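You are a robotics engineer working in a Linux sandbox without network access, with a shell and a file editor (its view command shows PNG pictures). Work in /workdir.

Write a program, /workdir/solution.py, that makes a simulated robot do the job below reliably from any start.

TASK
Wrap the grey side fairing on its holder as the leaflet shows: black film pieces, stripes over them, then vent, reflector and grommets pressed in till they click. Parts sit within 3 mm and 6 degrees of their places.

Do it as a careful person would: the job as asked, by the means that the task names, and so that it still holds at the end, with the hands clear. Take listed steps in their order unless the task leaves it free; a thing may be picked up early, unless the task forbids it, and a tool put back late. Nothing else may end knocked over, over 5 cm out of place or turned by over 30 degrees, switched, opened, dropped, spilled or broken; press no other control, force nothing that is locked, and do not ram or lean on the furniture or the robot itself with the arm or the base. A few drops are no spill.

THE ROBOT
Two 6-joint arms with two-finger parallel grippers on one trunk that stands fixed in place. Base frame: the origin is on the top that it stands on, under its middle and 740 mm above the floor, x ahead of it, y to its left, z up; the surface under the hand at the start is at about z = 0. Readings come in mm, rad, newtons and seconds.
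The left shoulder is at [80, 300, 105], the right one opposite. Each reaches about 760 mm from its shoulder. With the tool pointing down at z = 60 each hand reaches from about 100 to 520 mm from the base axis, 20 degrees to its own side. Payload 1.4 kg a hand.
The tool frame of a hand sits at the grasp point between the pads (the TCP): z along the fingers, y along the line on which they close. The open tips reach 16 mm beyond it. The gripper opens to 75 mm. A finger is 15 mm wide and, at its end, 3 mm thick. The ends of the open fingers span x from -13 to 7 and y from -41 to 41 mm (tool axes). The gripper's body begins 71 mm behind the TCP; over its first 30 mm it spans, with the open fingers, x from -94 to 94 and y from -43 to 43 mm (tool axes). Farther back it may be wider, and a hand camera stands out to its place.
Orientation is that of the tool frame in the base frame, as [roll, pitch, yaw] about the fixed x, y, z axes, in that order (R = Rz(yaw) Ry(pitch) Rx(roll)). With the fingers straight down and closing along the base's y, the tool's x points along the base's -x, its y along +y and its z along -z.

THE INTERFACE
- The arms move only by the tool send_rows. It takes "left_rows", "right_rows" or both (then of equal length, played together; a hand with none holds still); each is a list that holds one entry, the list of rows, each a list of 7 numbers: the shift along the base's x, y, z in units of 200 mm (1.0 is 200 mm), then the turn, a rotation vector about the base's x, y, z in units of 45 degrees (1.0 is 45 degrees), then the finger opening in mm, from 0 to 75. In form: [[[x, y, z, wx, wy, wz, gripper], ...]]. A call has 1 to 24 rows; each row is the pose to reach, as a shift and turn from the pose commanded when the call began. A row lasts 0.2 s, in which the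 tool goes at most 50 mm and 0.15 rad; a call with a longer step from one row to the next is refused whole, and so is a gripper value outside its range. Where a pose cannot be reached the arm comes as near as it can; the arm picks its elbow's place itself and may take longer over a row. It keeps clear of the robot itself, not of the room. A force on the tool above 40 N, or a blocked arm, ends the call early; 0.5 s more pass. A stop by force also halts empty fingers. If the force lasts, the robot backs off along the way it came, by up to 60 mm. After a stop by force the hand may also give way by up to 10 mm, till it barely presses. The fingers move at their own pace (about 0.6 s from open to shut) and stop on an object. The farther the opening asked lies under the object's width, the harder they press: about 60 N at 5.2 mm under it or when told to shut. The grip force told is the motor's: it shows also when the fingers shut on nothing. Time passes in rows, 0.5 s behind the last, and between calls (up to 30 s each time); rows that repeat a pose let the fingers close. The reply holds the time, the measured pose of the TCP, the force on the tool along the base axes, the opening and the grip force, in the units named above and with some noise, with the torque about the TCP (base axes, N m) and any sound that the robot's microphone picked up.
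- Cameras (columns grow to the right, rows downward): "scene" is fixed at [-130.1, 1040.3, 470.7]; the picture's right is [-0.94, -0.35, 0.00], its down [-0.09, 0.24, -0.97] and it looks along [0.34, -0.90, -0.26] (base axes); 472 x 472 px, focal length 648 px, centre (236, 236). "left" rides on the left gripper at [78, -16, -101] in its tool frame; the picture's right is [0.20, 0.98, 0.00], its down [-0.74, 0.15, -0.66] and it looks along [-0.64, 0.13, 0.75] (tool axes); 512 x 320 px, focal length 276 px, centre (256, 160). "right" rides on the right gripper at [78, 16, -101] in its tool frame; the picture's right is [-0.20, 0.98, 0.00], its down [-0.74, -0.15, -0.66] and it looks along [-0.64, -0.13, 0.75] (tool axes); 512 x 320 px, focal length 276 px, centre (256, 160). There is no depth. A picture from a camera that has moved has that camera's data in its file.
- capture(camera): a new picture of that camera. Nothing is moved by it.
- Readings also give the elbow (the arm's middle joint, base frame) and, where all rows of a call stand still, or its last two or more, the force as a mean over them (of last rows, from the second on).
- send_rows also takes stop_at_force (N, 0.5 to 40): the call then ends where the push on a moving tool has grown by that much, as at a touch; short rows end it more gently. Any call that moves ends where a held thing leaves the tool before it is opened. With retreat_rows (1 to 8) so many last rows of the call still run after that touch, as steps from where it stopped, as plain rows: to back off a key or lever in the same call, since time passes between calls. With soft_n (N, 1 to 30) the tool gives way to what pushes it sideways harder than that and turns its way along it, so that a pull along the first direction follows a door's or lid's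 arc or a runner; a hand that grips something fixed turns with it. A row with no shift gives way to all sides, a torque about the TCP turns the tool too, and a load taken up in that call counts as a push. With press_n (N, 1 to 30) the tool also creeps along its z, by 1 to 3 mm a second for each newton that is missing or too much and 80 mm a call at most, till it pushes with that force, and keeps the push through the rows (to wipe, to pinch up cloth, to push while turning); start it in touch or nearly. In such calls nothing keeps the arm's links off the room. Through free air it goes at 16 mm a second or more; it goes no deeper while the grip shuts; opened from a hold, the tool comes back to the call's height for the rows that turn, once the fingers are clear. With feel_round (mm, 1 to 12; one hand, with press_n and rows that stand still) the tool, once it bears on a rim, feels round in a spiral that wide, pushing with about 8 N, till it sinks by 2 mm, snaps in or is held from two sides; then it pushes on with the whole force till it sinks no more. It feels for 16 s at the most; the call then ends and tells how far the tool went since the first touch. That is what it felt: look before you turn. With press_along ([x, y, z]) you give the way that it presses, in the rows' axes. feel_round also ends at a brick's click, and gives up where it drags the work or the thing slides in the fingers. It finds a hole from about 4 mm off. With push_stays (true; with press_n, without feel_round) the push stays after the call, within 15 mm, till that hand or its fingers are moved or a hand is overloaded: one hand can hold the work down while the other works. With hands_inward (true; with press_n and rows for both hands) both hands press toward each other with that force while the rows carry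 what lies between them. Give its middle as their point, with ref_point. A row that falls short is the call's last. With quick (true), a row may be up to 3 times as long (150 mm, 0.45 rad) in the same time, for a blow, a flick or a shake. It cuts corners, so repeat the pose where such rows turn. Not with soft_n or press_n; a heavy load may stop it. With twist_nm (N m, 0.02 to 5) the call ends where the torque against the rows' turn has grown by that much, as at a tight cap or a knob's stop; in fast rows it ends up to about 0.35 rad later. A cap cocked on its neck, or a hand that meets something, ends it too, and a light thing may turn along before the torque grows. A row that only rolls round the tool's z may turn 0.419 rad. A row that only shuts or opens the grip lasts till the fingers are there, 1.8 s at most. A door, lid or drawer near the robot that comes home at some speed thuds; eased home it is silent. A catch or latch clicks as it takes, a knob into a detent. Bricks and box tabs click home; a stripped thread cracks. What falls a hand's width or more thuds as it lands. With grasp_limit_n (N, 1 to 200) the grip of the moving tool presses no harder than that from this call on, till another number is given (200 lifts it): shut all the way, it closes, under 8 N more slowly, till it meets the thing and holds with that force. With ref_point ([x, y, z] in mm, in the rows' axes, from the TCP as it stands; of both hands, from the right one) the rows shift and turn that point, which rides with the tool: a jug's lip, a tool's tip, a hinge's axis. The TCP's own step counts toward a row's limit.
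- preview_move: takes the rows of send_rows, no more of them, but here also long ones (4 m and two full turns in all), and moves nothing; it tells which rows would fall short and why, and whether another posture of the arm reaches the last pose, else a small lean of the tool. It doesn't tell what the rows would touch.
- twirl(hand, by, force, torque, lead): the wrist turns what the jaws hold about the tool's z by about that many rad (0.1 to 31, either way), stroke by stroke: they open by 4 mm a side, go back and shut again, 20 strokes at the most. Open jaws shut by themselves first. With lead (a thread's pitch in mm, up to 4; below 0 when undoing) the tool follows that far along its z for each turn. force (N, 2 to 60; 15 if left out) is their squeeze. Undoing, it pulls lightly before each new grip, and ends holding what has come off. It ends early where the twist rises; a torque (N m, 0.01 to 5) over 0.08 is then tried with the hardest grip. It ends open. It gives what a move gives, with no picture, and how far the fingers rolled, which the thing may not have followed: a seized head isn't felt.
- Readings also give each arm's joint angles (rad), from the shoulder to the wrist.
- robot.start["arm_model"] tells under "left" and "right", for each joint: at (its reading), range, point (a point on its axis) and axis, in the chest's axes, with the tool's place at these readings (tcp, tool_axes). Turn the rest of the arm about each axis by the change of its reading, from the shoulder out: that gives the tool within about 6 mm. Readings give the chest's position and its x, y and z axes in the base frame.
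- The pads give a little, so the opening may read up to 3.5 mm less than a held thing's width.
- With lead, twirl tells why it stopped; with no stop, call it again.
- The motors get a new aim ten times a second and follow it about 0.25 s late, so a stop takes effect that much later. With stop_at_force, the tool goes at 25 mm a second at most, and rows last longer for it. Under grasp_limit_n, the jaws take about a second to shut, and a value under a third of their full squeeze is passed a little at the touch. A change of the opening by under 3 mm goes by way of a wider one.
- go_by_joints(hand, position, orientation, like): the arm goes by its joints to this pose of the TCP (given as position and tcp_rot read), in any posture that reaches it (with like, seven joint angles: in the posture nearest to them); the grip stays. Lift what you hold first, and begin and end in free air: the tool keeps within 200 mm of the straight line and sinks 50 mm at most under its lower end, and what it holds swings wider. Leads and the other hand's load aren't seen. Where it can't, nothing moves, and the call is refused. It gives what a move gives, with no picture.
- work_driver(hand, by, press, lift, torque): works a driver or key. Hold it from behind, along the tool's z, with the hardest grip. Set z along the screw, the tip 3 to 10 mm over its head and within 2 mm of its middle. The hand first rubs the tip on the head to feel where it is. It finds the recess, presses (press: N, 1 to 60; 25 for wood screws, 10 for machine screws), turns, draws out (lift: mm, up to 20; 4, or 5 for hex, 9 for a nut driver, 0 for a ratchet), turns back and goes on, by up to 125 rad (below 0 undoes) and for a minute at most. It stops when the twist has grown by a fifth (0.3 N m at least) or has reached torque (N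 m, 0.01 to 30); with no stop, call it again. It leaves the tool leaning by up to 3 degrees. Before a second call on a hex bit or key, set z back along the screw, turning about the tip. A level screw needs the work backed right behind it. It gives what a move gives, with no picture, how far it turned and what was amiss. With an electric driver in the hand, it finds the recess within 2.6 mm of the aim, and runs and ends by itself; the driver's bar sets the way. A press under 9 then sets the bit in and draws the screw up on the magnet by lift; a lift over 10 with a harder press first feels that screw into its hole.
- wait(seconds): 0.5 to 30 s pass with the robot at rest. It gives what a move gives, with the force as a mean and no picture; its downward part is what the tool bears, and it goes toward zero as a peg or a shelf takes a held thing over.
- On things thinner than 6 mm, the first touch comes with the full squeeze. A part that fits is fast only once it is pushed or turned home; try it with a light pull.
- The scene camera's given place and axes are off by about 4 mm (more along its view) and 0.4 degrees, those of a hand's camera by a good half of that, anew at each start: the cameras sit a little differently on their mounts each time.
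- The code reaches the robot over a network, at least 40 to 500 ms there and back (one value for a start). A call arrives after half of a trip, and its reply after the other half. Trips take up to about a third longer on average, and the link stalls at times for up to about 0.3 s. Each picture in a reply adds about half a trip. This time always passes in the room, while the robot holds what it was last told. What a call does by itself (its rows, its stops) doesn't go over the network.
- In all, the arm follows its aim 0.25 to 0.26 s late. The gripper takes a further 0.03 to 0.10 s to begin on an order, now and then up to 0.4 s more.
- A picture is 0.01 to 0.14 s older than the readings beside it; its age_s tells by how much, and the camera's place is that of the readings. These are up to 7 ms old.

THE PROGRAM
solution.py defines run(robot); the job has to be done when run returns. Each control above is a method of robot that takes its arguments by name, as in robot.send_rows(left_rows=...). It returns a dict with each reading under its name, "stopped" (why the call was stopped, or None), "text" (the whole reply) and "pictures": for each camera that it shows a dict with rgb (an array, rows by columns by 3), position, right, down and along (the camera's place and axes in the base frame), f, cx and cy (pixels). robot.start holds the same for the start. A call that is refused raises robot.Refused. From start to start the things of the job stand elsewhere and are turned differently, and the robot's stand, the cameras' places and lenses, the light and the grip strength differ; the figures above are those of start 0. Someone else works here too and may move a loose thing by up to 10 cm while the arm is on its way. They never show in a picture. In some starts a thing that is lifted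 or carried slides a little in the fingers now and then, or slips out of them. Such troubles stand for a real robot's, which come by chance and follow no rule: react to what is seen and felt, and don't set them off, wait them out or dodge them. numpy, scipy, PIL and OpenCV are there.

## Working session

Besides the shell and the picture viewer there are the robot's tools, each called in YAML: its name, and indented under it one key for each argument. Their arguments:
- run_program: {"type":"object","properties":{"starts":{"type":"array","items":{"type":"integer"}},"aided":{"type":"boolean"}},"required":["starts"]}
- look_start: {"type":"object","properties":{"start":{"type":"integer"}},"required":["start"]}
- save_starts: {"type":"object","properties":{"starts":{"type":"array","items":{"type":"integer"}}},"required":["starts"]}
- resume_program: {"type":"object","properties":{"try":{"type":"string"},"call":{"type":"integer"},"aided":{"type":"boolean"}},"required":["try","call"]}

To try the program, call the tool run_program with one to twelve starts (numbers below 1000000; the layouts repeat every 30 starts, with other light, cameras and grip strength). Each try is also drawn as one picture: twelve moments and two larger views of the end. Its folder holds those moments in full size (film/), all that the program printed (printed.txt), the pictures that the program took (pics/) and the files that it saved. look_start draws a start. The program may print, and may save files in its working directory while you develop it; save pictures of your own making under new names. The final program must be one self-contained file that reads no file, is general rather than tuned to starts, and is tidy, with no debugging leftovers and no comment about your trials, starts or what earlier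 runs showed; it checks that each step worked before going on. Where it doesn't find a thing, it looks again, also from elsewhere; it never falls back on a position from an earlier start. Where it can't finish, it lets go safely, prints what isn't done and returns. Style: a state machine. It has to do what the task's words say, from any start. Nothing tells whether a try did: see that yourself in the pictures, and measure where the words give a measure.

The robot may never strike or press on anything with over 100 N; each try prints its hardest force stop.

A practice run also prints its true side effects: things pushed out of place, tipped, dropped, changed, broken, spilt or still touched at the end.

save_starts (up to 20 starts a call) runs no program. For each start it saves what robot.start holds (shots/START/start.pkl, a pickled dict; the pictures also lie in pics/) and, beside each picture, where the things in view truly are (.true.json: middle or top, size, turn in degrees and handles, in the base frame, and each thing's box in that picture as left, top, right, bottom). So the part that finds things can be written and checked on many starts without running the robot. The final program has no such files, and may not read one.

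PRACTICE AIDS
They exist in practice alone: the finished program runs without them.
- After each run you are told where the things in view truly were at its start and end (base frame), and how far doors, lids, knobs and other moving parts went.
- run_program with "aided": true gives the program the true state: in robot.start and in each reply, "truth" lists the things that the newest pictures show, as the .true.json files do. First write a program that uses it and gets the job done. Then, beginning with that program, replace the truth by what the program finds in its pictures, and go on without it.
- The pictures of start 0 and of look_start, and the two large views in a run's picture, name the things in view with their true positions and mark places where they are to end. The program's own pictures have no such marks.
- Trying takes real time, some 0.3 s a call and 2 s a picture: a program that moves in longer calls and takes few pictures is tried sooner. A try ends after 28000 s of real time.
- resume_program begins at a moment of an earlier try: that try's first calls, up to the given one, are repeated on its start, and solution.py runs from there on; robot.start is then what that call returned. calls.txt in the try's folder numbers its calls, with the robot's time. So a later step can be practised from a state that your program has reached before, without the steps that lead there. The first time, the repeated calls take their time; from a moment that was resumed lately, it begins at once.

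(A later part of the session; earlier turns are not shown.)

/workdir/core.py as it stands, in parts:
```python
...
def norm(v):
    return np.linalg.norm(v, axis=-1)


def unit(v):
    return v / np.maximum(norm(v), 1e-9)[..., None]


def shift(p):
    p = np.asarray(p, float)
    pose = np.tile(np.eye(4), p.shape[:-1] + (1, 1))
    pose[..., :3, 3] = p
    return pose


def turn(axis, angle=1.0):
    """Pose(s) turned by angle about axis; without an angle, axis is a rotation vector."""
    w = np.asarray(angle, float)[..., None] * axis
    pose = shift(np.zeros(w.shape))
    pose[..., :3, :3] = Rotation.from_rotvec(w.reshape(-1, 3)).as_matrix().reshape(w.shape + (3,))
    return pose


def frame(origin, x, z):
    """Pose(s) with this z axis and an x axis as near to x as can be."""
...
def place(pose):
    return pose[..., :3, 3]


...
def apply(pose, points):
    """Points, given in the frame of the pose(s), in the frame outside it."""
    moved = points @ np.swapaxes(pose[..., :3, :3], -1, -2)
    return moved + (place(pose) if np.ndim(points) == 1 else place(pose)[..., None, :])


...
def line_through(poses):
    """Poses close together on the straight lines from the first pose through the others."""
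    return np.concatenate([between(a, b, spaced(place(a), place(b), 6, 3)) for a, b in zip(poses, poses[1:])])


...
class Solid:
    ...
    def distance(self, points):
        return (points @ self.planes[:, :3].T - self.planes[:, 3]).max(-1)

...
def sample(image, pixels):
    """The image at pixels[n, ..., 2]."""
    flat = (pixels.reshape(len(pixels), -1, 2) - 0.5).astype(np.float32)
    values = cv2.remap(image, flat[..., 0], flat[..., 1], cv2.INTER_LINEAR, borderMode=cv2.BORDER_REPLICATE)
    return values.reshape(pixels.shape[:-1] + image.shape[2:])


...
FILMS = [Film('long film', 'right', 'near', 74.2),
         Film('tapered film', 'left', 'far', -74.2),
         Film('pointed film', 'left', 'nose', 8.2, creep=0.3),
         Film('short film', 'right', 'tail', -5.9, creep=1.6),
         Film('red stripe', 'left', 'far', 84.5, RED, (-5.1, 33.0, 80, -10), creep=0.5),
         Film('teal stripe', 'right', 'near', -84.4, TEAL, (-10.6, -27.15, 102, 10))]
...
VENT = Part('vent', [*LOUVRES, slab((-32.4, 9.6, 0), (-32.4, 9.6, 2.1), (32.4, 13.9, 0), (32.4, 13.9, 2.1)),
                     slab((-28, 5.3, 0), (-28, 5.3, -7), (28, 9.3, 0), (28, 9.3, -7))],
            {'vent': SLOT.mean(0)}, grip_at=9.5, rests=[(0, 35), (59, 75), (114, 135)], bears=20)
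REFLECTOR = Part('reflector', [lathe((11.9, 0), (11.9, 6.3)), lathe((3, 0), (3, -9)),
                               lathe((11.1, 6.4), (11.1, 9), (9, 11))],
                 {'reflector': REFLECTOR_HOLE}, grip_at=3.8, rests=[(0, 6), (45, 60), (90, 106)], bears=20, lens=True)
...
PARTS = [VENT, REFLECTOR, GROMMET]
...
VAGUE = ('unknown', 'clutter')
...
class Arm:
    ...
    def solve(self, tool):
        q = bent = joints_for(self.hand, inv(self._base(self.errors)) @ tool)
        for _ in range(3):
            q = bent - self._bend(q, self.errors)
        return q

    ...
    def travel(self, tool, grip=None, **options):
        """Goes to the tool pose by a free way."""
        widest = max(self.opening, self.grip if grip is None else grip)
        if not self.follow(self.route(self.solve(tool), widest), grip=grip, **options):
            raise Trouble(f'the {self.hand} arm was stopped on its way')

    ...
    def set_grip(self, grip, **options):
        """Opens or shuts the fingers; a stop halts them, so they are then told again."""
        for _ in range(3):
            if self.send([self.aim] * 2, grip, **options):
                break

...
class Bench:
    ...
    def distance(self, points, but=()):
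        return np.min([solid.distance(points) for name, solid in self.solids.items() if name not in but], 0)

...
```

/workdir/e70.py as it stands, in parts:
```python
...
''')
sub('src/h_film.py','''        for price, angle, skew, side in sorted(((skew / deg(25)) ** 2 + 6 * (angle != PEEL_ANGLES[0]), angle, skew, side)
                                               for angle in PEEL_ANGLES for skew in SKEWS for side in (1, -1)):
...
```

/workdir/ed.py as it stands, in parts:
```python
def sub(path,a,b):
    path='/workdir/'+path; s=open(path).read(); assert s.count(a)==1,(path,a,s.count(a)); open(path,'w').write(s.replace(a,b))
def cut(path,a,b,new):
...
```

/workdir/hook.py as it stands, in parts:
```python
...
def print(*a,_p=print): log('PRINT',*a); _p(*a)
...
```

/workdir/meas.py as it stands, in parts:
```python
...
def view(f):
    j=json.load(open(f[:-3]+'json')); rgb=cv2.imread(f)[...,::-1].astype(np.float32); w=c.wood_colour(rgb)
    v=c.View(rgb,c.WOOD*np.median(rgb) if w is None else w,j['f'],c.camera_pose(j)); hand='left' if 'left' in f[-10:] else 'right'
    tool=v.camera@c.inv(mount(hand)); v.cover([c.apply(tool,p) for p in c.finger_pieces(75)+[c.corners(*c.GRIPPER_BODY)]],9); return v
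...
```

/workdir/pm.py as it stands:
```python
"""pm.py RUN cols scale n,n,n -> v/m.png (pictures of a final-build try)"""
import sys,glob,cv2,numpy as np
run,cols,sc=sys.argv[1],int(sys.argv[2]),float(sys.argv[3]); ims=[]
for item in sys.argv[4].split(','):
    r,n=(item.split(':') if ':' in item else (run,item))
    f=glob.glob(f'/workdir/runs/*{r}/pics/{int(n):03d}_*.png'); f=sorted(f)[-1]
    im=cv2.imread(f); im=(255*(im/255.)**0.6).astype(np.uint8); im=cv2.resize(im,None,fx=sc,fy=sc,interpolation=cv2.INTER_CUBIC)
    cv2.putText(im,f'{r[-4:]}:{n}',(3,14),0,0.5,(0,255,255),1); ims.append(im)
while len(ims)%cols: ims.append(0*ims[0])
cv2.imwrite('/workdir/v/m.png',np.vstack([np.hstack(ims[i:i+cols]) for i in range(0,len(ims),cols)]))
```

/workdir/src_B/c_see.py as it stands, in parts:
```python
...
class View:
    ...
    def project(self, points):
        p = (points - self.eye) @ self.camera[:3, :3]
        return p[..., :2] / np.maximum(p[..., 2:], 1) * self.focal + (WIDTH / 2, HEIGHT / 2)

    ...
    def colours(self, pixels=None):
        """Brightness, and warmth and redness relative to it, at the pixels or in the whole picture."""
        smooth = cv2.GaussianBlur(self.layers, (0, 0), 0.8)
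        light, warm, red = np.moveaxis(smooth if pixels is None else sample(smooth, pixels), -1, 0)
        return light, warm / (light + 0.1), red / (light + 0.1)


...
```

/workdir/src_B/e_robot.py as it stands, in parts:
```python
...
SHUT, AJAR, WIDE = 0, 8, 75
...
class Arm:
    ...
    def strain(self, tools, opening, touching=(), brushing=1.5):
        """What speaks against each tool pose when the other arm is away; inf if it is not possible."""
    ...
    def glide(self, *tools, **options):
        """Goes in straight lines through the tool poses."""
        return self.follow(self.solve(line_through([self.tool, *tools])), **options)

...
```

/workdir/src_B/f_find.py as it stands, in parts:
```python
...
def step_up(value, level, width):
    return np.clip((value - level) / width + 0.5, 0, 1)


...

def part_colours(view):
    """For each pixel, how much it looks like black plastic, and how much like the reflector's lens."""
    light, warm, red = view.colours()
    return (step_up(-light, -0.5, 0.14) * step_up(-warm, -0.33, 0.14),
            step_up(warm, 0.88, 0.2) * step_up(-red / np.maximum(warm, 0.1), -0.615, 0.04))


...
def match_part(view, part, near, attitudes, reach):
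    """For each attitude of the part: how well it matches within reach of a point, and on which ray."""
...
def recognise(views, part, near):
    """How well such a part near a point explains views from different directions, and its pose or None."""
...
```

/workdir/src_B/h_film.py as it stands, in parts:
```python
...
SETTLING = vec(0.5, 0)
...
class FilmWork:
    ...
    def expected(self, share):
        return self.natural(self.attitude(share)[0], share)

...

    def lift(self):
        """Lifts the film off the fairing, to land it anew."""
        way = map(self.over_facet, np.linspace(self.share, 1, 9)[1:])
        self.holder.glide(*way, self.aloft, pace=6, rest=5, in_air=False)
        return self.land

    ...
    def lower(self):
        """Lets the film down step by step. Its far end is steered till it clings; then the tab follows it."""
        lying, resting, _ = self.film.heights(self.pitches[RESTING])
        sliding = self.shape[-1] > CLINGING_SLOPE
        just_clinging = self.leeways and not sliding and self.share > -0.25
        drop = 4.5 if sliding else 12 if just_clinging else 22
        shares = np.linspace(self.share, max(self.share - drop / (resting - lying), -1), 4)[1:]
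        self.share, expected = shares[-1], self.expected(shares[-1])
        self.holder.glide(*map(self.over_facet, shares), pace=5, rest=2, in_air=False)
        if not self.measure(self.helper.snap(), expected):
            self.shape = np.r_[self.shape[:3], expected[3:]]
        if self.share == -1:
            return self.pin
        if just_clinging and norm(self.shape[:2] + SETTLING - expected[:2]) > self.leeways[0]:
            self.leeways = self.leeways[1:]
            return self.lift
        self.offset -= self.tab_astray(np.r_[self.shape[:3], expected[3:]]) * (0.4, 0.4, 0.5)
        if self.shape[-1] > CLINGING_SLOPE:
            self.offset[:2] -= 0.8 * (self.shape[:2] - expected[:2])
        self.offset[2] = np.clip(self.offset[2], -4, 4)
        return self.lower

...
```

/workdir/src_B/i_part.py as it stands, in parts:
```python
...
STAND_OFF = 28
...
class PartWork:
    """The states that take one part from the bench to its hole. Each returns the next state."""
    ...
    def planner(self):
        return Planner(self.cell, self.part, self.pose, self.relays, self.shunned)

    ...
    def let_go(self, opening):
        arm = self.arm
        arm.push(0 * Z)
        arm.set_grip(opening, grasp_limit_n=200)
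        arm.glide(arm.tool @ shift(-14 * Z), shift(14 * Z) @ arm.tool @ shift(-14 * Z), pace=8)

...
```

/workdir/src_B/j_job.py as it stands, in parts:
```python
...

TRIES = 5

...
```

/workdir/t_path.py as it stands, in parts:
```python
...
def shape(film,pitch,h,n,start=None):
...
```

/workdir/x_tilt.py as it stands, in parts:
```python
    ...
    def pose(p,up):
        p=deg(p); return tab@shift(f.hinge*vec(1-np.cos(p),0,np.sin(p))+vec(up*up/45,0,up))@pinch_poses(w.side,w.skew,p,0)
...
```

```bash
cd /workdir && sed -n 128,191p src/f_find.py; grep -n "ORANGE" src/c_see.py src/f_find.py; grep -n "def orange" -A5 src/c_see.py; python3 build.py; OMP_NUM_THREADS=1 python3 - <<'E'
import core as c, numpy as np, meas, glob
np.set_printoptions(precision=2,suppress=True)
P=np.array([496,29,10.])
for ns in ((551,553,555),(567,569,571),(788,790,792)):
    vs=[meas.view(glob.glob(f'runs/072_start1065/pics/{n}_*.png')[0]) for n in ns]
    for v in vs:
        print(ns,'col',np.array(v.colours(v.project(P[None]+[[0,0,6]]))).ravel(),'white',np.round(getattr(v,'wood',0),1))
    orig=c.fit_jointly
    def fj(views,part,pose,t):
        f=orig(views,part,pose,t); print('   fit',part.name,f.found,f.seen,round(f.share,2),c.place(f.pose),f.pose[:3,2]); return f
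    c.fit_jointly=fj
    print('score',max(np.mean([c.match_part(v,c.REFLECTOR,P,c.REFLECTOR.attitudes,24)[0] for v in vs],0)))
    print(c.recognise(vs,c.REFLECTOR,P)[0]); c.fit_jointly=orig
E
```

```text
    """For each pixel, how much it looks like black plastic, and how much like the reflector's lens."""
    light, warm, red = view.colours()
    return (step_up(-light, -0.5, 0.14) * step_up(-warm, -0.33, 0.14),
            step_up(warm, 0.88, 0.2) * step_up(-red / np.maximum(warm, 0.1), -0.615, 0.04))


def spot_parts(view):
    """Blobs that may be loose parts: for each its place, its kind and how unlike that kind it is."""
    spots = []
    black, orange = part_colours(view)
    blocked = cv2.dilate(view.covered, np.ones((3, 3)), borderValue=1)
    for mask, kinds in ((black, ((VENT, 70, 30), (GROMMET, 22, 19))), (orange, ((REFLECTOR, 23, 20),))):
        mask = cv2.morphologyEx(((mask > 0.5) & (view.covered == 0)).astype(np.uint8), cv2.MORPH_OPEN, np.ones((3, 3)))
        for outline in cv2.findContours(mask, cv2.RETR_EXTERNAL, cv2.CHAIN_APPROX_NONE)[0]:
            centre, size, _ = cv2.minAreaRect(outline)
            point = view.on_level(vec(*centre) + 0.5, 11)
            size = (np.sort(size)[::-1] + 1) * view.depth(point) / view.focal
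            doubt, kind = min(((abs(np.log(size / usual)).sum(), kind) for kind, *usual in kinds), key=lambda k: k[0])
            doubt += 0.25 * blocked[outline[:, 0, 1], outline[:, 0, 0]].any()
            if doubt < 1.1 and view.depth(point) < 520:
                spots.append((point, kind, doubt))
    return spots


def match_part(view, part, near, attitudes, reach):
    """For each attitude of the part: how well it matches within reach of a point, and on which ray."""
    scale = 1.2 * view.focal / view.depth(near)
    half, wander = int(part.radius / 1.2) + 4, int(reach / 1.2)
    cells = np.arange(-half - wander, half + wander + 1)
    centre = view.project(near)
    black, orange = part_colours(view)
    colours = np.dstack([black, orange, np.maximum(black, orange * part.lens)])
    evidence = (2 * colours - 1) * (view.covered == 0)[..., None]
    evidence[[0, -1]] = evidence[:, [0, -1]] = 0
    patch = sample(evidence.astype(np.float32), centre + scale * np.dstack(np.meshgrid(cells, cells)))
    scores, rays = [], []
    for attitude in attitudes:
        pose, drawing = shift(near) @ attitude @ shift(-part.middle), np.zeros((6 * half + 3,) * 2 + (3,), np.float32)
        paints = [(piece, (1, 0, 0)) for piece in part.pieces]
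        if part.lens:
            paints = (paints[:-1] + [(part.pieces[-1], (0, 1, 0))])[::1 if apply(inv(pose), view.eye)[2] > 0 else -1]
        for piece, paint in paints:
            fill(drawing, 3 * ((view.project(apply(pose, piece)) - centre) / scale + half + 0.5), paint)
        kernel = cv2.resize(drawing, None, fx=1 / 3, fy=1 / 3, interpolation=cv2.INTER_AREA)
        inside = kernel.sum(-1)
        kernel[..., 2] = inside - cv2.dilate(inside, np.ones((3, 3)), iterations=3)
        _, score, _, spot = cv2.minMaxLoc(cv2.matchTemplate(patch, kernel / abs(kernel).sum(), cv2.TM_CCORR))
        scores.append(score)
        rays.append(view.ray(centre + scale * (vec(*spot) - wander)))
    return np.array(scores), np.array(rays)


def fit_jointly(views, part, pose, tilt):
    """Fits the part in views whose cameras may each be a little off."""
    views = [copy.copy(view) for view in views]
    for _ in range(2):
        for view in views:
            alone = Fit([view], part.edges, pose, (4, 4, 4, 1e-4, 1e-4, 1e-4), (8, 5, 3))
            view.camera = shift(place(pose) - place(alone.pose)) @ view.camera
        fit = Fit(views, part.edges, pose, (2, 2, 2, tilt, tilt, 0.1), (4, 3, 2))
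        pose = fit.pose
    return fit


src/c_see.py:14:ORANGE = [(0, -1.2, 0)] * 2
(551, 553, 555) col [0.69 0.81 0.52] white 0
(551, 553, 555) col [0.53 0.81 0.45] white 0
(551, 553, 555) col [0.19 0.88 0.55] white 0
score 0.39274513721466064
0
(567, 569, 571) col [0.37 0.71 0.42] white 0
(567, 569, 571) col [0.45 0.79 0.45] white 0
(567, 569, 571) col [0.22 0.39 0.25] white 0
score 0.27402231593926746
0
(788, 790, 792) col [0.35 0.73 0.4 ] white 0
(788, 790, 792) col [0.62 0.99 0.53] white 0
(788, 790, 792) col [0.28 1.04 0.6 ] white 0
score 0.4038534661134084
0
```

```bash
cd /workdir && python3 - <<'E'
from ed import sub
p='src/f_find.py'
sub(p,'def part_colours(view):','def part_colours(view, warmth=LENS_WARMTHS[0]):')
sub(p,'step_up(warm, 0.88, 0.2) * step_up(-red / np.maximum(warm, 0.1), -0.615, 0.04))','step_up(warm, warmth, 0.2) * step_up(-red / np.maximum(warm, 0.1), -0.615, 0.04))')
sub(p,'''    black, orange = part_colours(view)
    colours = np.dstack([black, orange, np.maximum(black, orange * part.lens)])
    evidence = (2 * colours - 1) * (view.covered == 0)[..., None]
    evidence[[0, -1]] = evidence[:, [0, -1]] = 0
    patch = sample(evidence.astype(np.float32), centre + scale * np.dstack(np.meshgrid(cells, cells)))
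    scores, rays = [], []
''','''    patches, scores, rays = [], [], []
    for warmth in LENS_WARMTHS if part.lens else LENS_WARMTHS[:1]:
        black, orange = part_colours(view, warmth)
        colours = np.dstack([black, orange, np.maximum(black, orange * part.lens)])
        evidence = (2 * colours - 1) * (view.covered == 0)[..., None]
        evidence[[0, -1]] = evidence[:, [0, -1]] = 0
        patches.append(sample(evidence.astype(np.float32), centre + scale * np.dstack(np.meshgrid(cells, cells))))
''')
sub(p,'''        _, score, _, spot = cv2.minMaxLoc(cv2.matchTemplate(patch, kernel / abs(kernel).sum(), cv2.TM_CCORR))
''','''        match = np.max([cv2.matchTemplate(patch, kernel / abs(kernel).sum(), cv2.TM_CCORR) for patch in patches], 0)
        _, score, _, spot = cv2.minMaxLoc(match)
''')
s=open('/workdir/'+p).read()
s=s.replace('def part_colours(view,','# How warm the lens looks at the least: as a rule, and when it mirrors a light.\nLENS_WARMTHS = (0.88, 0.66)\n\n\ndef part_colours(view,')
open('/workdir/'+p,'w').write(s)
p='src/h_film.py'
sub(p,'''        if just_clinging and norm(self.shape[:2] + SETTLING - expected[:2]) > self.leeways[0]:
''','''        if just_clinging and norm(self.shape[:2] + SETTLING - expected[:2]) > self.leeways[0] and self.can_lift():
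''')
sub(p,'''    def lift(self):
        """Lifts the film off the fairing, to land it anew."""
        way = map(self.over_facet, np.linspace(self.share, 1, 9)[1:])
        self.holder.glide(*way, self.aloft, pace=6, rest=5, in_air=False)
''','''    def way_up(self):
        return [*map(self.over_facet, np.linspace(self.share, 1, 9)[1:]), self.aloft]

    def can_lift(self):
        way = np.vstack([line_through([self.holder.tool, *self.way_up()]), [*map(self.over_facet, (1, 0.9, 0.75))]])
        return np.isfinite(self.holder.strain(way[len(way) // 8:], SHUT, ('fairing',))).all()

    def lift(self):
        """Lifts the film off the fairing, to land it anew."""
        self.holder.glide(*self.way_up(), pace=6, rest=5, in_air=False)
''')
E
python3 build.py; cat > t65.py <<'E'
import core as c, numpy as np, meas, glob
np.set_printoptions(precision=2,suppress=True)
P=np.array([496,29,10.])
for ns in ((551,553,555),(567,569,571),(788,790,792)):
    vs=[meas.view(glob.glob(f'runs/072_start1065/pics/{n}_*.png')[0]) for n in ns]
    for v in vs:
        g=np.array([(x,y,6) for x in range(-5,6) for y in range(-5,6)]); 
        m=v.project(P[None]+[[0,0,3]])[0]; l,w,r=v.colours(); y0,x0=int(m[1]),int(m[0]); sl=(slice(max(y0-45,0),y0+45),slice(max(x0-45,0),x0+45))
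        b=l[sl]>np.percentile(l[sl],50); sel=(w[sl]>0.6)&(l[sl]>0)
        print('  lens warm',np.percentile(w[sl][sel],(10,50,90)),'ratio',np.percentile((r/np.maximum(w,.1))[sl][sel],(10,50,90)),'all warm',np.percentile(w[sl],(10,30,50,70)))
    orig=c.fit_jointly
    def fj(views,part,pose,t):
        f=orig(views,part,pose,t); print('   fit',part.name,f.found,f.seen,round(f.share,2),c.place(f.pose),f.pose[:3,2]); return f
    c.fit_jointly=fj
    print('score',max(np.mean([c.match_part(v,c.REFLECTOR,P,c.REFLECTOR.attitudes,24)[0] for v in vs],0)))
    print(c.recognise(vs,c.REFLECTOR,P)[0]); c.fit_jointly=orig
E
OMP_NUM_THREADS=1 python3 t65.py; grep -n "def strain" -A22 src/e_robot.py; grep -n "def solve" -A16 src/e_robot.py; grep -n "def line_through" -A10 src/*.py | cut -d- -f3-; sed -n '/def approach/,/def bring/p' src/i_part.py; tail -45 runs/072_start1076/calls.txt | cut -c1-120 | tr '\n' ';'
```

```text
  lens warm [0.7  0.94 1.52] ratio [0.52 0.6  0.63] all warm [0.2  0.36 0.39 0.42]
  lens warm [0.71 0.92 1.4 ] ratio [0.54 0.61 0.63] all warm [0.33 0.38 0.39 0.42]
  lens warm [0.71 0.9  1.45] ratio [0.51 0.58 0.6 ] all warm [0.33 0.37 0.4  0.44]
score 0.499414602915446
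   fit reflector 178 220 0.81 [500.02  23.21  17.58] [-0.01  0.02  1.  ]
   fit reflector 166 227 0.73 [499.1   20.65  16.84] [0.17 0.29 0.94]
   fit reflector 173 223 0.78 [500.55  22.98  18.06] [-0.1   0.08  0.99]
   fit reflector 165 228 0.72 [498.31  22.41  19.03] [0.14 0.19 0.97]
   fit reflector 182 224 0.81 [501.25  22.35  15.26] [-0.05  0.04  1.  ]
1.3154881762735773
  lens warm [0.71 0.89 1.38] ratio [0.54 0.61 0.64] all warm [0.32 0.36 0.39 0.43]
  lens warm [0.72 0.88 1.16] ratio [0.55 0.61 0.63] all warm [0.34 0.37 0.39 0.46]
  lens warm [0.71 0.83 1.31] ratio [0.52 0.59 0.61] all warm [0.29 0.33 0.36 0.4 ]
score 0.3496596614519755
0
  lens warm [0.67 0.93 1.46] ratio [0.53 0.59 0.62] all warm [0.02 0.03 0.3  0.39]
  lens warm [0.72 0.94 1.37] ratio [0.53 0.6  0.63] all warm [0.33 0.38 0.39 0.42]
  lens warm [0.74 0.95 1.45] ratio [0.51 0.57 0.59] all warm [0.31 0.37 0.4  0.49]
score 0.5258514781792959
   fit reflector 188 232 0.81 [499.14  24.1   19.82] [-0.02 -0.    1.  ]
   fit reflector 152 226 0.67 [499.64  22.1   20.23] [-0.13  0.34  0.93]
   fit reflector 186 234 0.79 [499.88  23.86  18.  ] [-0.07 -0.01  1.  ]
   fit reflector 171 230 0.74 [500.42  23.54  17.45] [-0.13  0.04  0.99]
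   fit reflector 149 240 0.62 [497.36  23.21  19.92] [0.11 0.07 0.99]
   fit reflector 181 233 0.78 [499.92  23.98  17.43] [-0.03 -0.02  1.  ]
1.333832772983902
159:    def strain(self, tools, opening, touching=(), brushing=1.5):
160-        """What speaks against each tool pose when the other arm is away; inf if it is not possible."""
161-        q = self.solve(tools)
162-        slack, room = joint_room(q), np.full(len(q), -np.inf)
163-        fine = slack > 0.02
164-        if fine.any():
165-            room[fine] = self.room(q[fine], opening, touching, alone=True)
166-        tight = 12 * np.maximum(0.15 - slack, 0) + np.maximum(4 - room, 0) / 3 + 4 * np.maximum(1 - room, 0)
167-        return np.where(room > -brushing, tight, np.inf)
168-
169-    def route(self, goal, opening):
170-        """Joint angles along a free way to the goal."""
171-        def leg(a, b):
172-            return a + spaced(a, b, 0.06)[:, None] * (b - a)
173-
174-        def free(a, b):
175-            q = leg(a, b)
176-            from_ends = np.minimum(norm(q - self.q), norm(q - goal))
177-            return (self.room(q, opening) > np.minimum(least + 3.3 * margin * from_ends, margin)).all()
178-
179-        ends = self.room(np.array([self.q, goal]), opening)
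180-        least = min(ends[np.isfinite(ends)], default=0) - 1
181-        for margin in (12, 9, 5):
116:    def solve(self, tool):
117-        q = bent = joints_for(self.hand, inv(self._base(self.errors)) @ tool)
118-        for _ in range(3):
119-            q = bent - self._bend(q, self.errors)
120-        return q
121-
122-    # What is in the way.
123-
124-    def balls(self, q, opening, shape=gripper_balls):
125-        """Centres and radii of balls that cover the arm, the gripper and what it holds."""
126-        links = self.links(q)
127-        hand = np.vstack([shape(self.hand, opening), self.load])
128-        centres = [apply(links[int(link)], centre)[..., None, :]
129-                   for link, centre in zip(ARM_BALLS[:, 0], ARM_BALLS[:, 1:4])]
130-        return np.concatenate(centres + [apply(links[-1], hand[:, :3])], -2), np.r_[ARM_BALLS[:, 4], hand[:, 3]]
131-
132-    def room(self, q, opening=None, touching=(), alone=False):
src/a_head.py:103:def line_through(poses):
    """Poses close together on the straight lines from the first pose through the others."""
    return np.concatenate([between(a, b, spaced(place(a), place(b), 6, 3)) for a, b in zip(poses, poses[1:])])


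def grid(*axes):
    """All combinations of the values, as one flat array for each axis."""
    return [a.ravel() for a in np.meshgrid(*axes, indexing='ij')]


def corners(low, high):
    def approach(self):
        """Brings the open fingers over the part, and makes sure where it is."""
        self.plan()
        arm = self.arm
        self.cell.park(arm.other)
        arm.travel(arm.first_in_reach(shift(np.outer((18, 9, 0), Z)) @ self.taking @ shift(-STAND_OFF * Z)),
                   self.pick.opening)
        self.close_in(STAND_OFF, (5, 4, 6), 12)
        return self.take

    def in_hand(self, view):
        """Sees how the part sits in the fingers; tells whether it was made out."""
        spread = vec(2, 2, 2) if self.part.round else vec(6, 6, 2.5)
        pose, fitted = locate_part(view, self.part, view.tool @ inv(self.grasp), spread)
        if fitted or (pose is not None and not self.part.round):
            self.grasp = inv(pose) @ view.tool
        return fitted

    def holds(self):
        return self.arm is not None and self.arm.grip == SHUT and self.arm.opening > 1

    def insist_on_hold(self):
        if not self.holds():
            raise Trouble(f'the {self.name} is not in the fingers')
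        if self.hole is not None and self.arm.opening < 8:
            raise Trouble(f'the {self.name} is held by its edge only')

    def take(self):
        arm = self.arm
        arm.glide(self.taking @ shift(-16 * Z), pace=6)
        self.close_in(0, (2, 1.2, 1.6), 5)
        self.grasp = self.pick.grasp @ shift(place(inv(self.taking) @ arm.tool) * (1, 0, 1))
        arm.set_grip(SHUT, grasp_limit_n=30)
        arm.glide(arm.first_in_reach(shift(np.outer((10, 0), Z)) @ self.taking),
                  arm.first_in_reach(shift(np.outer((5, 0), Z)) @ self.taking @ shift(-STAND_OFF * Z)), pace=8, rest=3)
        self.insist_on_hold()
        self.made_out, self.touches = self.in_hand(arm.snap()), 0
        return self.set_down if self.hole is None else self.bring

    def carry(self):
        """Brings the part to a pose over the goal."""
        arm = self.arm
        overs = shift(np.outer((STAND_OFF + 5, 24, 16), Z)) @ self.goal @ self.grasp
        with arm.carrying(apply(inv(self.grasp), corners(self.part.low, self.part.high))):
            arm.travel(arm.first_in_reach(overs), pace=25, rest=3)
        self.insist_on_hold()

    def let_go(self, opening):
        arm = self.arm
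        arm.push(0 * Z)
        arm.set_grip(opening, grasp_limit_n=200)
        arm.glide(arm.tool @ shift(-14 * Z), shift(14 * Z) @ arm.tool @ shift(-14 * Z), pace=8)

    def put_back(self):
        """Chooses where to put down a part that does not go in, so as to take it afresh."""
        ways = self.planner.ways_down([self.pick._replace(grasp=self.grasp)])
        self.goal, self.hole = next((way.goal for way in ways if np.isfinite(way.cost)), self.pose), None
        return self.set_down

    def set_down(self):
        self.carry()
        self.last_seen, self.relays = apply(self.goal, self.part.middle), self.relays + 1
        self.arm.glide(shift(-4 * Z) @ self.goal @ self.grasp, pace=4, rest=2, in_air=False)
        self.let_go(self.pick.opening)
        return self.look_again

    # Putting it in.

    def sight(self):
        """Sees where the seat is and how the part sits in the fingers; tells whether the part was made out."""
        cell, view = self.cell, self.arm.snap()
        fairing = self.goal @ inv(self.seat)
        fit = Fit([view.without([apply(view.tool @ inv(self.grasp), self.part.points)], 5)],
                  lambda v, pose: fairing_edges(v, pose, cell.done), fairing,
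                  (2, 2, 1.2, 0.003, 0.003, 0.006), (7, 5, 3, 2))
        if fit.found >= 20 and fit.share > 0.5:
            fairing = fit.pose
        self.goal = fairing @ self.seat
        return self.in_hand(view.without([apply(fairing, points) for points in dark_things(cell.done)], 2))

    def bring(self):
664 1613.5 s capture;665 1615.7 s send_rows;666 1615.9 s capture;667 1619.6 s send_rows;668 1619.8 s capture;669 1634.4 s send_rows;670 1636.2 s send_rows;671 1636.3 s capture;672 1637.7 s send_rows;673 1639.1 s send_rows;674 1639.3 s capture;675 1640.8 s send_rows;676 1641.9 s send_rows;677 1643.5 s send_rows;678 1647.3 s send_rows;679 1651.0 s send_rows;680 1651.2 s capture;681 1654.5 s send_rows;682 1654.7 s capture;683 1660.0 s send_rows;684 1660.2 s capture;685 1674.7 s send_rows;686 1678.1 s send_rows;687 1679.9 s send_rows;688 1680.1 s capture;689 1681.4 s send_rows;690 1683.5 s send_rows;691 1683.8 s capture;692 1685.2 s send_rows;693 1686.5 s send_rows;694 1688.0 s send_rows;695 1691.6 s send_rows;696 1695.4 s send_rows;697 1695.7 s capture;698 1698.8 s send_rows;699 1699.0 s capture;700 1704.3 s send_rows;701 1704.5 s capture;702 1716.6 s send_rows;703 1718.4 s send_rows;704 1718.6 s capture;705 1719.9 s send_rows;706 1722.0 s send_rows;707 1722.3 s capture;708 1726.2 s send_rows;
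```

```bash
cd /workdir && L=$(ls runs/072_start1076/pics/*.png | sed 's/.*\///; s/_.*//' | sort -n | tail -20 | tr '\n' ',' | sed 's/,$//'); python3 pm.py 072_start1076 5 0.6 $L
```

```text
(no output)
```

View /workdir/v/m.png

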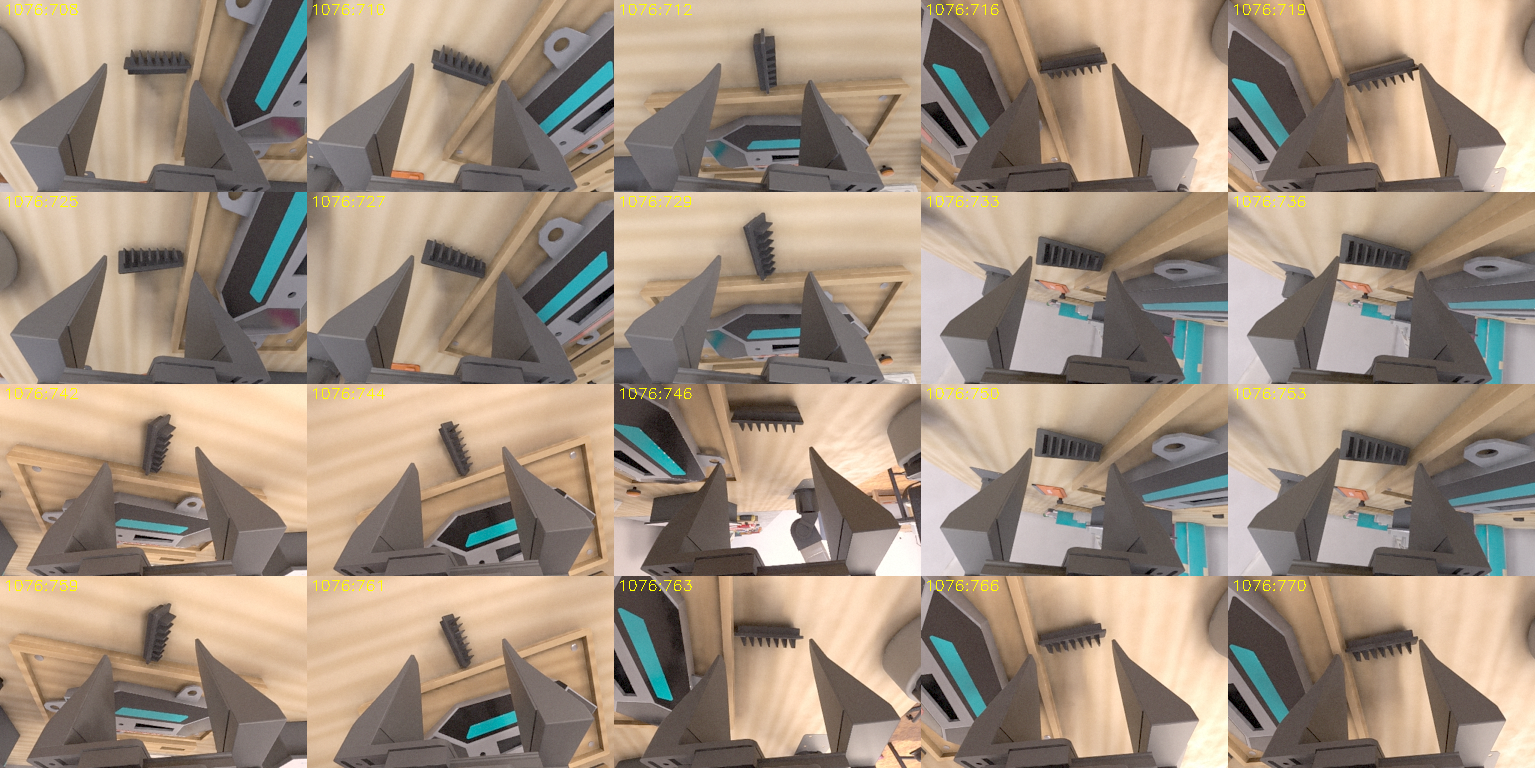

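```bash
cd /workdir && sed -n 1,27p src/i_part.py; sed -n '/^class Planner/,/    def astray/p' src/i_part.py
```

```text
# ---------------------------------------------------------------------------- pressing parts in

# At the pick and at the hole, the hand first stops this far off and takes a picture.
STAND_OFF = 28
# A round peg feels for its hole so many times, at these places round where it was seen.
PROBES = 20
OFFSETS = np.c_[(*grid(*[np.arange(-5, 5.1, 0.5)] * 2), np.zeros(441))]
# How far the hand can lean over the bench, towards its camera and away from it.
LEANS = deg([-47, 35])
# How often a part may be put down and taken again, and what speaks against each time.
RELAYS, RELAY_COST = 7, 14
# With more than this against taking a part, a liner block beside it is pushed away.
CRAMPED = 12

# A way to take a part. grasp is the tool's pose in the part's frame, turned about the peg by heading and
# leaning from it by lean. The hand comes to the part rolled sideways; the part rights itself in the pads.
Pick = collections.namedtuple('Pick', 'cost arm grasp roll opening heading lean')
# Where to bring a part that is held so: to the pose goal, which is a seat if the hole is named.
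Way = collections.namedtuple('Way', 'cost pick goal hole')


def nose_down(along, height, pitch=deg(11)):
    """The vent's pose, from its seat, with the narrow end dipped into the slot."""
    nose = -28 * X
    return shift(nose + vec(along, 0, height)) @ turn(Y, -pitch) @ shift(-nose)


class Planner:
    """Chooses arm, grasp and goal for a part that lies in some pose, and has been put down so many times.

    It keeps away from the shunned tool poses, in which something has gone wrong.
    """

    def __init__(self, cell, part, pose, relays=0, shunned=()):
        self.cell, self.part, self.pose, self.relays, self.shunned = cell, part, pose, relays, shunned
        self.upright = pose[2, 2] > np.cos(deg(14))

    def grasps(self, heading, lean, along=0):
        height = np.where(self.part.round | (abs(np.sin(heading)) < 0.5), self.part.grip_at, 1)
        middle = np.multiply.outer(along, X) + np.multiply.outer(height, Z)
        return shift(middle) @ turn(Z, heading) @ turn(Y, lean + np.pi) @ shift(2.8 * Z)

    def cost_of(self, arm, tools, opening, way_off):
        """What speaks against these tool poses, and against the way to them; inf if they are not possible."""
        downward = np.arccos(np.clip(-tools[:, 2, 2], -1, 1))
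        costs = np.where(downward < deg(48.5), (downward / deg(30)) ** 2 + np.maximum(tools[:, 2, 0], 0), np.inf)
        for poses in (tools, way_off):
            fine = np.isfinite(costs)
            costs[fine] += arm.strain(poses[fine], opening, ('clutter',), brushing=9)
        fine = np.isfinite(costs)
        costs[fine] += 3 * self.cell.search.crowded(apply(tools[fine], HAND_ENDS)).any(-1)
        for tool in self.shunned:
            costs += 5 * (norm(place(tools) - place(tool)) < 60) * (norm(rotvec(tools @ inv(tool))) < deg(35))
        return costs

    def hidden(self, arm, tools):
        """How much of the part the camera cannot see as the hand stands off from these tool poses."""
        points = apply(self.pose, corners(self.part.low * (1, 1, 0), self.part.high))
        eyes = place(tools @ shift(-STAND_OFF * Z) @ arm.mount)
        return self.cell.bench.hides(points, eyes[..., None, :], VAGUE + ('bench', 'board', 'holder')).mean(-1)

    def picks(self, arm):
        """The best way to take the part with each different hold on it."""
        part, upright = self.part, self.upright
        heading, lean, along, roll, slack = grid(
            deg(range(0, 360, 10 if part.round else 90)), deg(range(-40, 41, 10) if upright else range(-180, 180, 5)),
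            [0, -16, 16] if upright and not part.round else [0], deg([0, -6, 6, -12, 12] if upright else [0]), (15, 8))
        along = along * (abs(np.sin(heading)) < 0.5)
        grasps = self.grasps(heading, lean, along)
        tools = self.pose @ grasps @ turn(X, roll)
        openings = np.minimum(part.width(grasps) + slack, WIDE).round()
        costs = (12 * (self.pose @ grasps)[:, 2, 1] ** 2 + abs(along) / 5 + abs(roll) / deg(3) + 2 * (slack < 15)
                 + 5 * self.hidden(arm, tools))
        for opening in np.unique(openings):
            same = openings == opening
            costs[same] += self.cost_of(arm, tools[same], opening, tools[same] @ shift(-STAND_OFF * Z))
        order = np.argsort(costs)
        best = order[np.unique(np.c_[lean, along, heading * (not part.round)][order], axis=0, return_index=True)[1]]
        return [Pick(costs[k], arm, grasps[k], roll[k], openings[k], heading[k], lean[k])
                for k in best if np.isfinite(costs[k])]

    def all_picks(self):
        return [pick for arm in self.cell.arms.values() for pick in self.picks(arm)]

    def ways_in(self, pick):
        """The best way to bring the part, held so, to each of its free holes."""
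        part, fairing = self.part, self.cell.fairing
        if abs(pick.lean) > deg(41) or not (part.round or abs(np.sin(pick.heading)) < 0.5):
            return
        spins = turn(Z, deg(np.arange(0, 360 if part.round else 1, 15)))
        for hole, at in part.places.items():
            if hole not in self.cell.done:
                goals = fairing @ shift(at) @ spins
                tools = goals @ shift(2 * Z) @ pick.grasp
                entries = tools if part.round else goals @ nose_down(25, 0) @ pick.grasp
                inward = unit((place(fairing) - place(tools)) * (1, 1, 0))
                costs = (self.cost_of(pick.arm, tools, part.width(pick.grasp) + 8, shift((STAND_OFF + 5) * Z) @ tools)
                         + pick.arm.strain(entries, part.width(pick.grasp), ('clutter',), brushing=6)
                         + 0.4 * (tools[:, :3, 0] * inward).sum(1) + max(-pick.lean / deg(10) - 1, 0))
                yield Way(pick.cost + costs.min(), pick, goals[costs.argmin()], hole)

    def righted(self, lean):
        """The most upright of its rests that the part can be put down to from such a hold, and its tilt then."""
        least = abs(lean - np.clip(lean, *LEANS))
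        rest = int(np.argmax(least < self.part.rests[:, 1]))
        return rest, np.sign(lean) * max(least, self.part.rests[rest, 0])

    def resting(self, places, tilt, heading):
        """The part's poses on these places of the bench, tilted as by a hand that holds it with that heading."""
        attitude = turn(Y, -tilt) @ turn(Z, -heading)
        return places @ shift(-apply(attitude, self.part.points)[:, 2].min() * Z) @ attitude

    def onward(self, places, tilt, heading):
        """What speaks against taking the part anew from each of these places, where it rests so."""
        poses, costs = self.resting(places, tilt, heading), []
        for arm, flip, slant in itertools.product(self.cell.arms.values(), (1, -1), deg([-42, -20, 0, 33])):
            way_round, lean = (heading if tilt else 0) + np.pi * (flip < 0), flip * tilt + slant
            grasp = self.grasps(way_round, lean)
            ways = self.ways_in(Pick(0, arm, grasp, 0, 0, way_round, lean))
            tools, opening = poses @ grasp, min(self.part.width(grasp) + 15, WIDE)
            costs.append(min([RELAY_COST * (1 + self.righted(lean)[0]), *(way.cost for way in ways)])
                         + self.cost_of(arm, tools, opening, tools @ shift(-STAND_OFF * Z)))
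        return np.min(costs, 0)

    def ways_down(self, picks):
        """The best way to put the part down from each hold: more upright if that can be, else better turned."""
        part, spots = self.part, self.cell.search.free_spots()
        if not len(spots):
            return
        chosen = [np.argsort(norm(spots - wanted))[:40:5] for wanted in (place(self.pose), vec(240, 0, 0))]
        places = (shift(spots[np.unique(chosen)])[:, None] @ turn(Z, deg(np.arange(0, 360, 30)))).reshape(-1, 4, 4)
        onward = functools.lru_cache(None)(functools.partial(self.onward, places))
        present = np.argmin(abs(part.rests[:, 0] - np.arccos(np.clip(self.pose[2, 2], -1, 1))))
        for pick in picks:
            rest, tilt = self.righted(pick.lean)
            settled = np.sign(tilt) * part.rests[rest, 0]
            goals = self.resting(places, tilt, pick.heading)
            tools = goals @ pick.grasp
            costs = (self.cost_of(pick.arm, tools, pick.opening, shift(STAND_OFF * Z) @ tools)
                     + onward(settled, 0 if part.round else pick.heading) + 15 * abs(tilt - settled)
                     + 4 * self.relays * (rest >= present) + norm(place(goals) - place(self.pose)) / 300)
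            yield Way(pick.cost + RELAY_COST + costs.min(), pick, goals[costs.argmin()], None)

    def best(self):
        """The best way. A part that lies on its side, or that must change hands, is put down first."""
        picks = self.all_picks()
        ways = [way for pick in picks for way in self.ways_in(pick)]
        if picks and all(way.cost > min(pick.cost for pick in picks) + RELAY_COST for way in ways):
            ways += self.ways_down(picks)
        ways = [way for way in ways if np.isfinite(way.cost)]
        if not ways:
            raise Trouble(f'neither arm can take the {self.part.name} where it lies')
        return min(ways, key=lambda way: way.cost)


class PartWork:
    """The states that take one part from the bench to its hole. Each returns the next state."""

    def __init__(self, cell, part):
        self.cell, self.part, self.name = cell, part, part.name
        self.pose = self.pick = self.arm = self.grasp = self.goal = self.hole = self.seat = self.last_seen = None
        self.relays, self.touches, self.made_out, self.shunned = 0, 0, False, []

    def recovery(self, state):
        """The state to go on with after trouble in that state."""
        if self.arm is not None:
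            self.shunned.append(self.arm.tool)
        if self.holds():
            return self.put_back
        return self.back_off if state == self.take else self.look_again

    def give_up(self, state):
        if self.holds():
            self.put_back()
            self.set_down()

    def begin(self):
        if self.relays > RELAYS:
            raise Hopeless(f'the {self.name} cannot be brought to its hole')
        search = self.cell.search
        search.find_room()
        self.pose = search.find(self.part, place(self.cell.fairing) if self.last_seen is None else self.last_seen)
        self.pose[2, 3] -= min(apply(self.pose, self.part.points)[:, 2].min() + 2, 0)
        self.last_seen = apply(self.pose, self.part.middle)
        return self.make_room

    def make_room(self):
        """Pushes a liner block away, once at most, if the hand does not fit between it and the part."""
        cell = self.cell
        for hand, arm in cell.arms.items():
            near = hand not in cell.shoved and cell.bench.solids[hand + ' block'].distance(self.last_seen) < 45
            cramped = near and all(pick.cost > CRAMPED for pick in self.planner.all_picks())
            if cramped and cell.shove_block(arm, self.last_seen):
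                return self.look_again
        return self.approach

    def back_off(self):
        self.let_go(self.pick.opening)
        return self.look_again

    def look_again(self):
        if self.last_seen is not None:
            self.cell.search.expect(self.part, self.last_seen)
        return self.begin

    @property
    def planner(self):
        return Planner(self.cell, self.part, self.pose, self.relays, self.shunned)

    def plan(self):
        _, self.pick, self.goal, self.hole = self.planner.best()
        self.arm, self.grasp, self.seat = self.pick.arm, self.pick.grasp, inv(self.cell.fairing) @ self.goal

    # Taking the part.

    @property
    def taking(self):
        """The tool's pose as it takes the part."""
        return self.pose @ self.pick.grasp @ turn(X, self.pick.roll)

    def astray(self, distance):
```

```bash
cd /workdir && python3 - <<'E'
from ed import sub
p='src/f_find.py'
sub(p,'''# How warm the lens looks at the least: as a rule, and when it mirrors a light.
LENS_WARMTHS = (0.88, 0.66)''','''# How warm the lens looks at the least, and how red at the most: as a rule, and when it mirrors a light.
LENS_LOOKS = ((0.88, 0.615), (0.66, 0.68))''')
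sub(p,'warmth=LENS_WARMTHS[0]):','lens=LENS_LOOKS[0]):')
sub(p,'step_up(warm, warmth, 0.2) * step_up(-red / np.maximum(warm, 0.1), -0.615, 0.04))','step_up(warm, lens[0], 0.2) * step_up(-red / np.maximum(warm, 0.1), -lens[1], 0.04))')
sub(p,'''for warmth in LENS_WARMTHS if part.lens else LENS_WARMTHS[:1]:
        black, orange = part_colours(view, warmth)''','''for lens in LENS_LOOKS if part.lens else LENS_LOOKS[:1]:
        black, orange = part_colours(view, lens)''')
p='src/i_part.py'
sub(p,'''        self.let_go(self.pick.opening)
        return self.look_again

    def look_again(self):''','''        self.let_go(self.pick.opening)
        blocked = not (self.part.round or self.planner.upright) and self.room_at_ends().min() < 10
        return self.draw_clear if blocked else self.look_again

    def room_at_ends(self):
        """How much room there is for a finger at each end of the part."""
        ends = apply(self.pose, self.part.middle + np.outer((1, -1), X) * (self.part.high[0] + 3))
        return self.cell.bench.distance(ends, VAGUE + ('bench',))

    def draw_clear(self):
        """Draws a vent that lies on its side away from what stands at its end, for it is taken by its ends."""
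        arm, along = self.arm, unit(self.pose[:3, 0] * (1, 1, 0))
        way = 25 * along * (1, -1)[self.room_at_ends().argmax()]
        middle = apply(self.pose, self.part.middle)
        tools = np.array([frame(middle + way / 2 - 4 * Z, side * along, -Z) for side in (1, -1)])
        tool = tools[arm.strain(tools, 40, ('clutter',), brushing=6).argmin()]
        arm.travel(shift(STAND_OFF * Z) @ tool, 40)
        arm.glide(tool, pace=6, rest=2)
        arm.set_grip(SHUT, grasp_limit_n=30)
        arm.glide(shift(way + Z) @ tool, pace=6, rest=2, in_air=False)
        self.let_go(40)
        self.last_seen = middle + way
        return self.look_again

    def look_again(self):''')
sub('src/j_job.py','TRIES = 5','TRIES = 7')
E
python3 build.py; OMP_NUM_THREADS=1 python3 t65.py | grep -v lens | grep -v "   fit"; cat > tC.py <<'E'
import core as c, numpy as np, pickle, io, sys
class R:
    class Refused(Exception): pass
def load(run,pick):
    ck=pickle.load(open(f'runs/{run}/ck.pkl','rb'))
    class U(pickle.Unpickler):
        def persistent_load(s,p): return R() if p=='robot' else R.Refused if p[0]=='refused' else c.FILMS[p[1]] if p[0]=='film' else c.PARTS[p[1]] if p[0]=='part' else getattr(c,p[1])
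        def find_class(s,m,n): return getattr(c,n) if m in('solution','__main__','program') or (m.split('.')[0] not in('numpy','scipy','builtins','collections','copyreg','functools') and hasattr(c,n)) else super().find_class(m,n)
    for k in sorted(ck):
        j=U(io.BytesIO(ck[k])).load()
        if pick(j): return j
for run in ('071_start14','071_start50','071_start51','071_start17'):
    j=load(run,lambda j:j.state.__name__=='lower' and -0.25<j.queue[0].share<-0.15); w=j.queue[0]; print(run,w.name,'can_lift',w.can_lift())
cell=j.cell; p=c.PartWork(cell,c.VENT); p.arm=cell.arms['right']
p.pose=c.shift([190,3,11])@c.turn(c.Z,np.radians(-178))@c.turn(c.X,np.radians(70))@c.shift(-c.VENT.middle); print('ends',p.room_at_ends(),p.planner.upright)
for n in('travel','glide','set_grip','push'): setattr(p.arm,n,lambda *a,n=n,**k: print(n,[c.place(x).round() if np.shape(x)==(4,4) else x for x in a],[np.isfinite(p.arm.solve(x)).all() for x in a if np.shape(x)==(4,4)]))
print(p.draw_clear().__name__,p.last_seen)
E
timeout 60 python3 tC.py; python3 build.py final && python3 smoke.py; awk 'length>120' solution.py | wc -l
```

```text
score 0.6786827047665914
1.4922596779736605
score 0.6425971984863281
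1.4505601217037536
score 0.667184074719747
1.4700362106849407
071_start14 long film can_lift True
071_start50 tapered film can_lift True
071_start51 tapered film can_lift True
071_start17 long film can_lift True
ends [77.32114482  6.57670475] False
travel [array([178.,   3.,  35.]), 40] [np.True_]
glide [array([178.,   3.,   7.])] [np.True_]
set_grip [0] []
glide [array([153.,   2.,   8.])] [np.True_]
push [array([0., 0., 0.])] []
set_grip [40] []
glide [array([262., -31., 119.]), array([262., -31., 133.])] [np.True_, np.True_]
look_again [165.01522932   2.12751258  11.        ]
smoke ok after 13 calls
0
```

```bash
cd /workdir && cp solution.py final_C.py && python3 -c "import ast;ast.parse(open('solution.py').read());print('ok')" && wc -l solution.py
```

```text
ok
2681 solution.py
```

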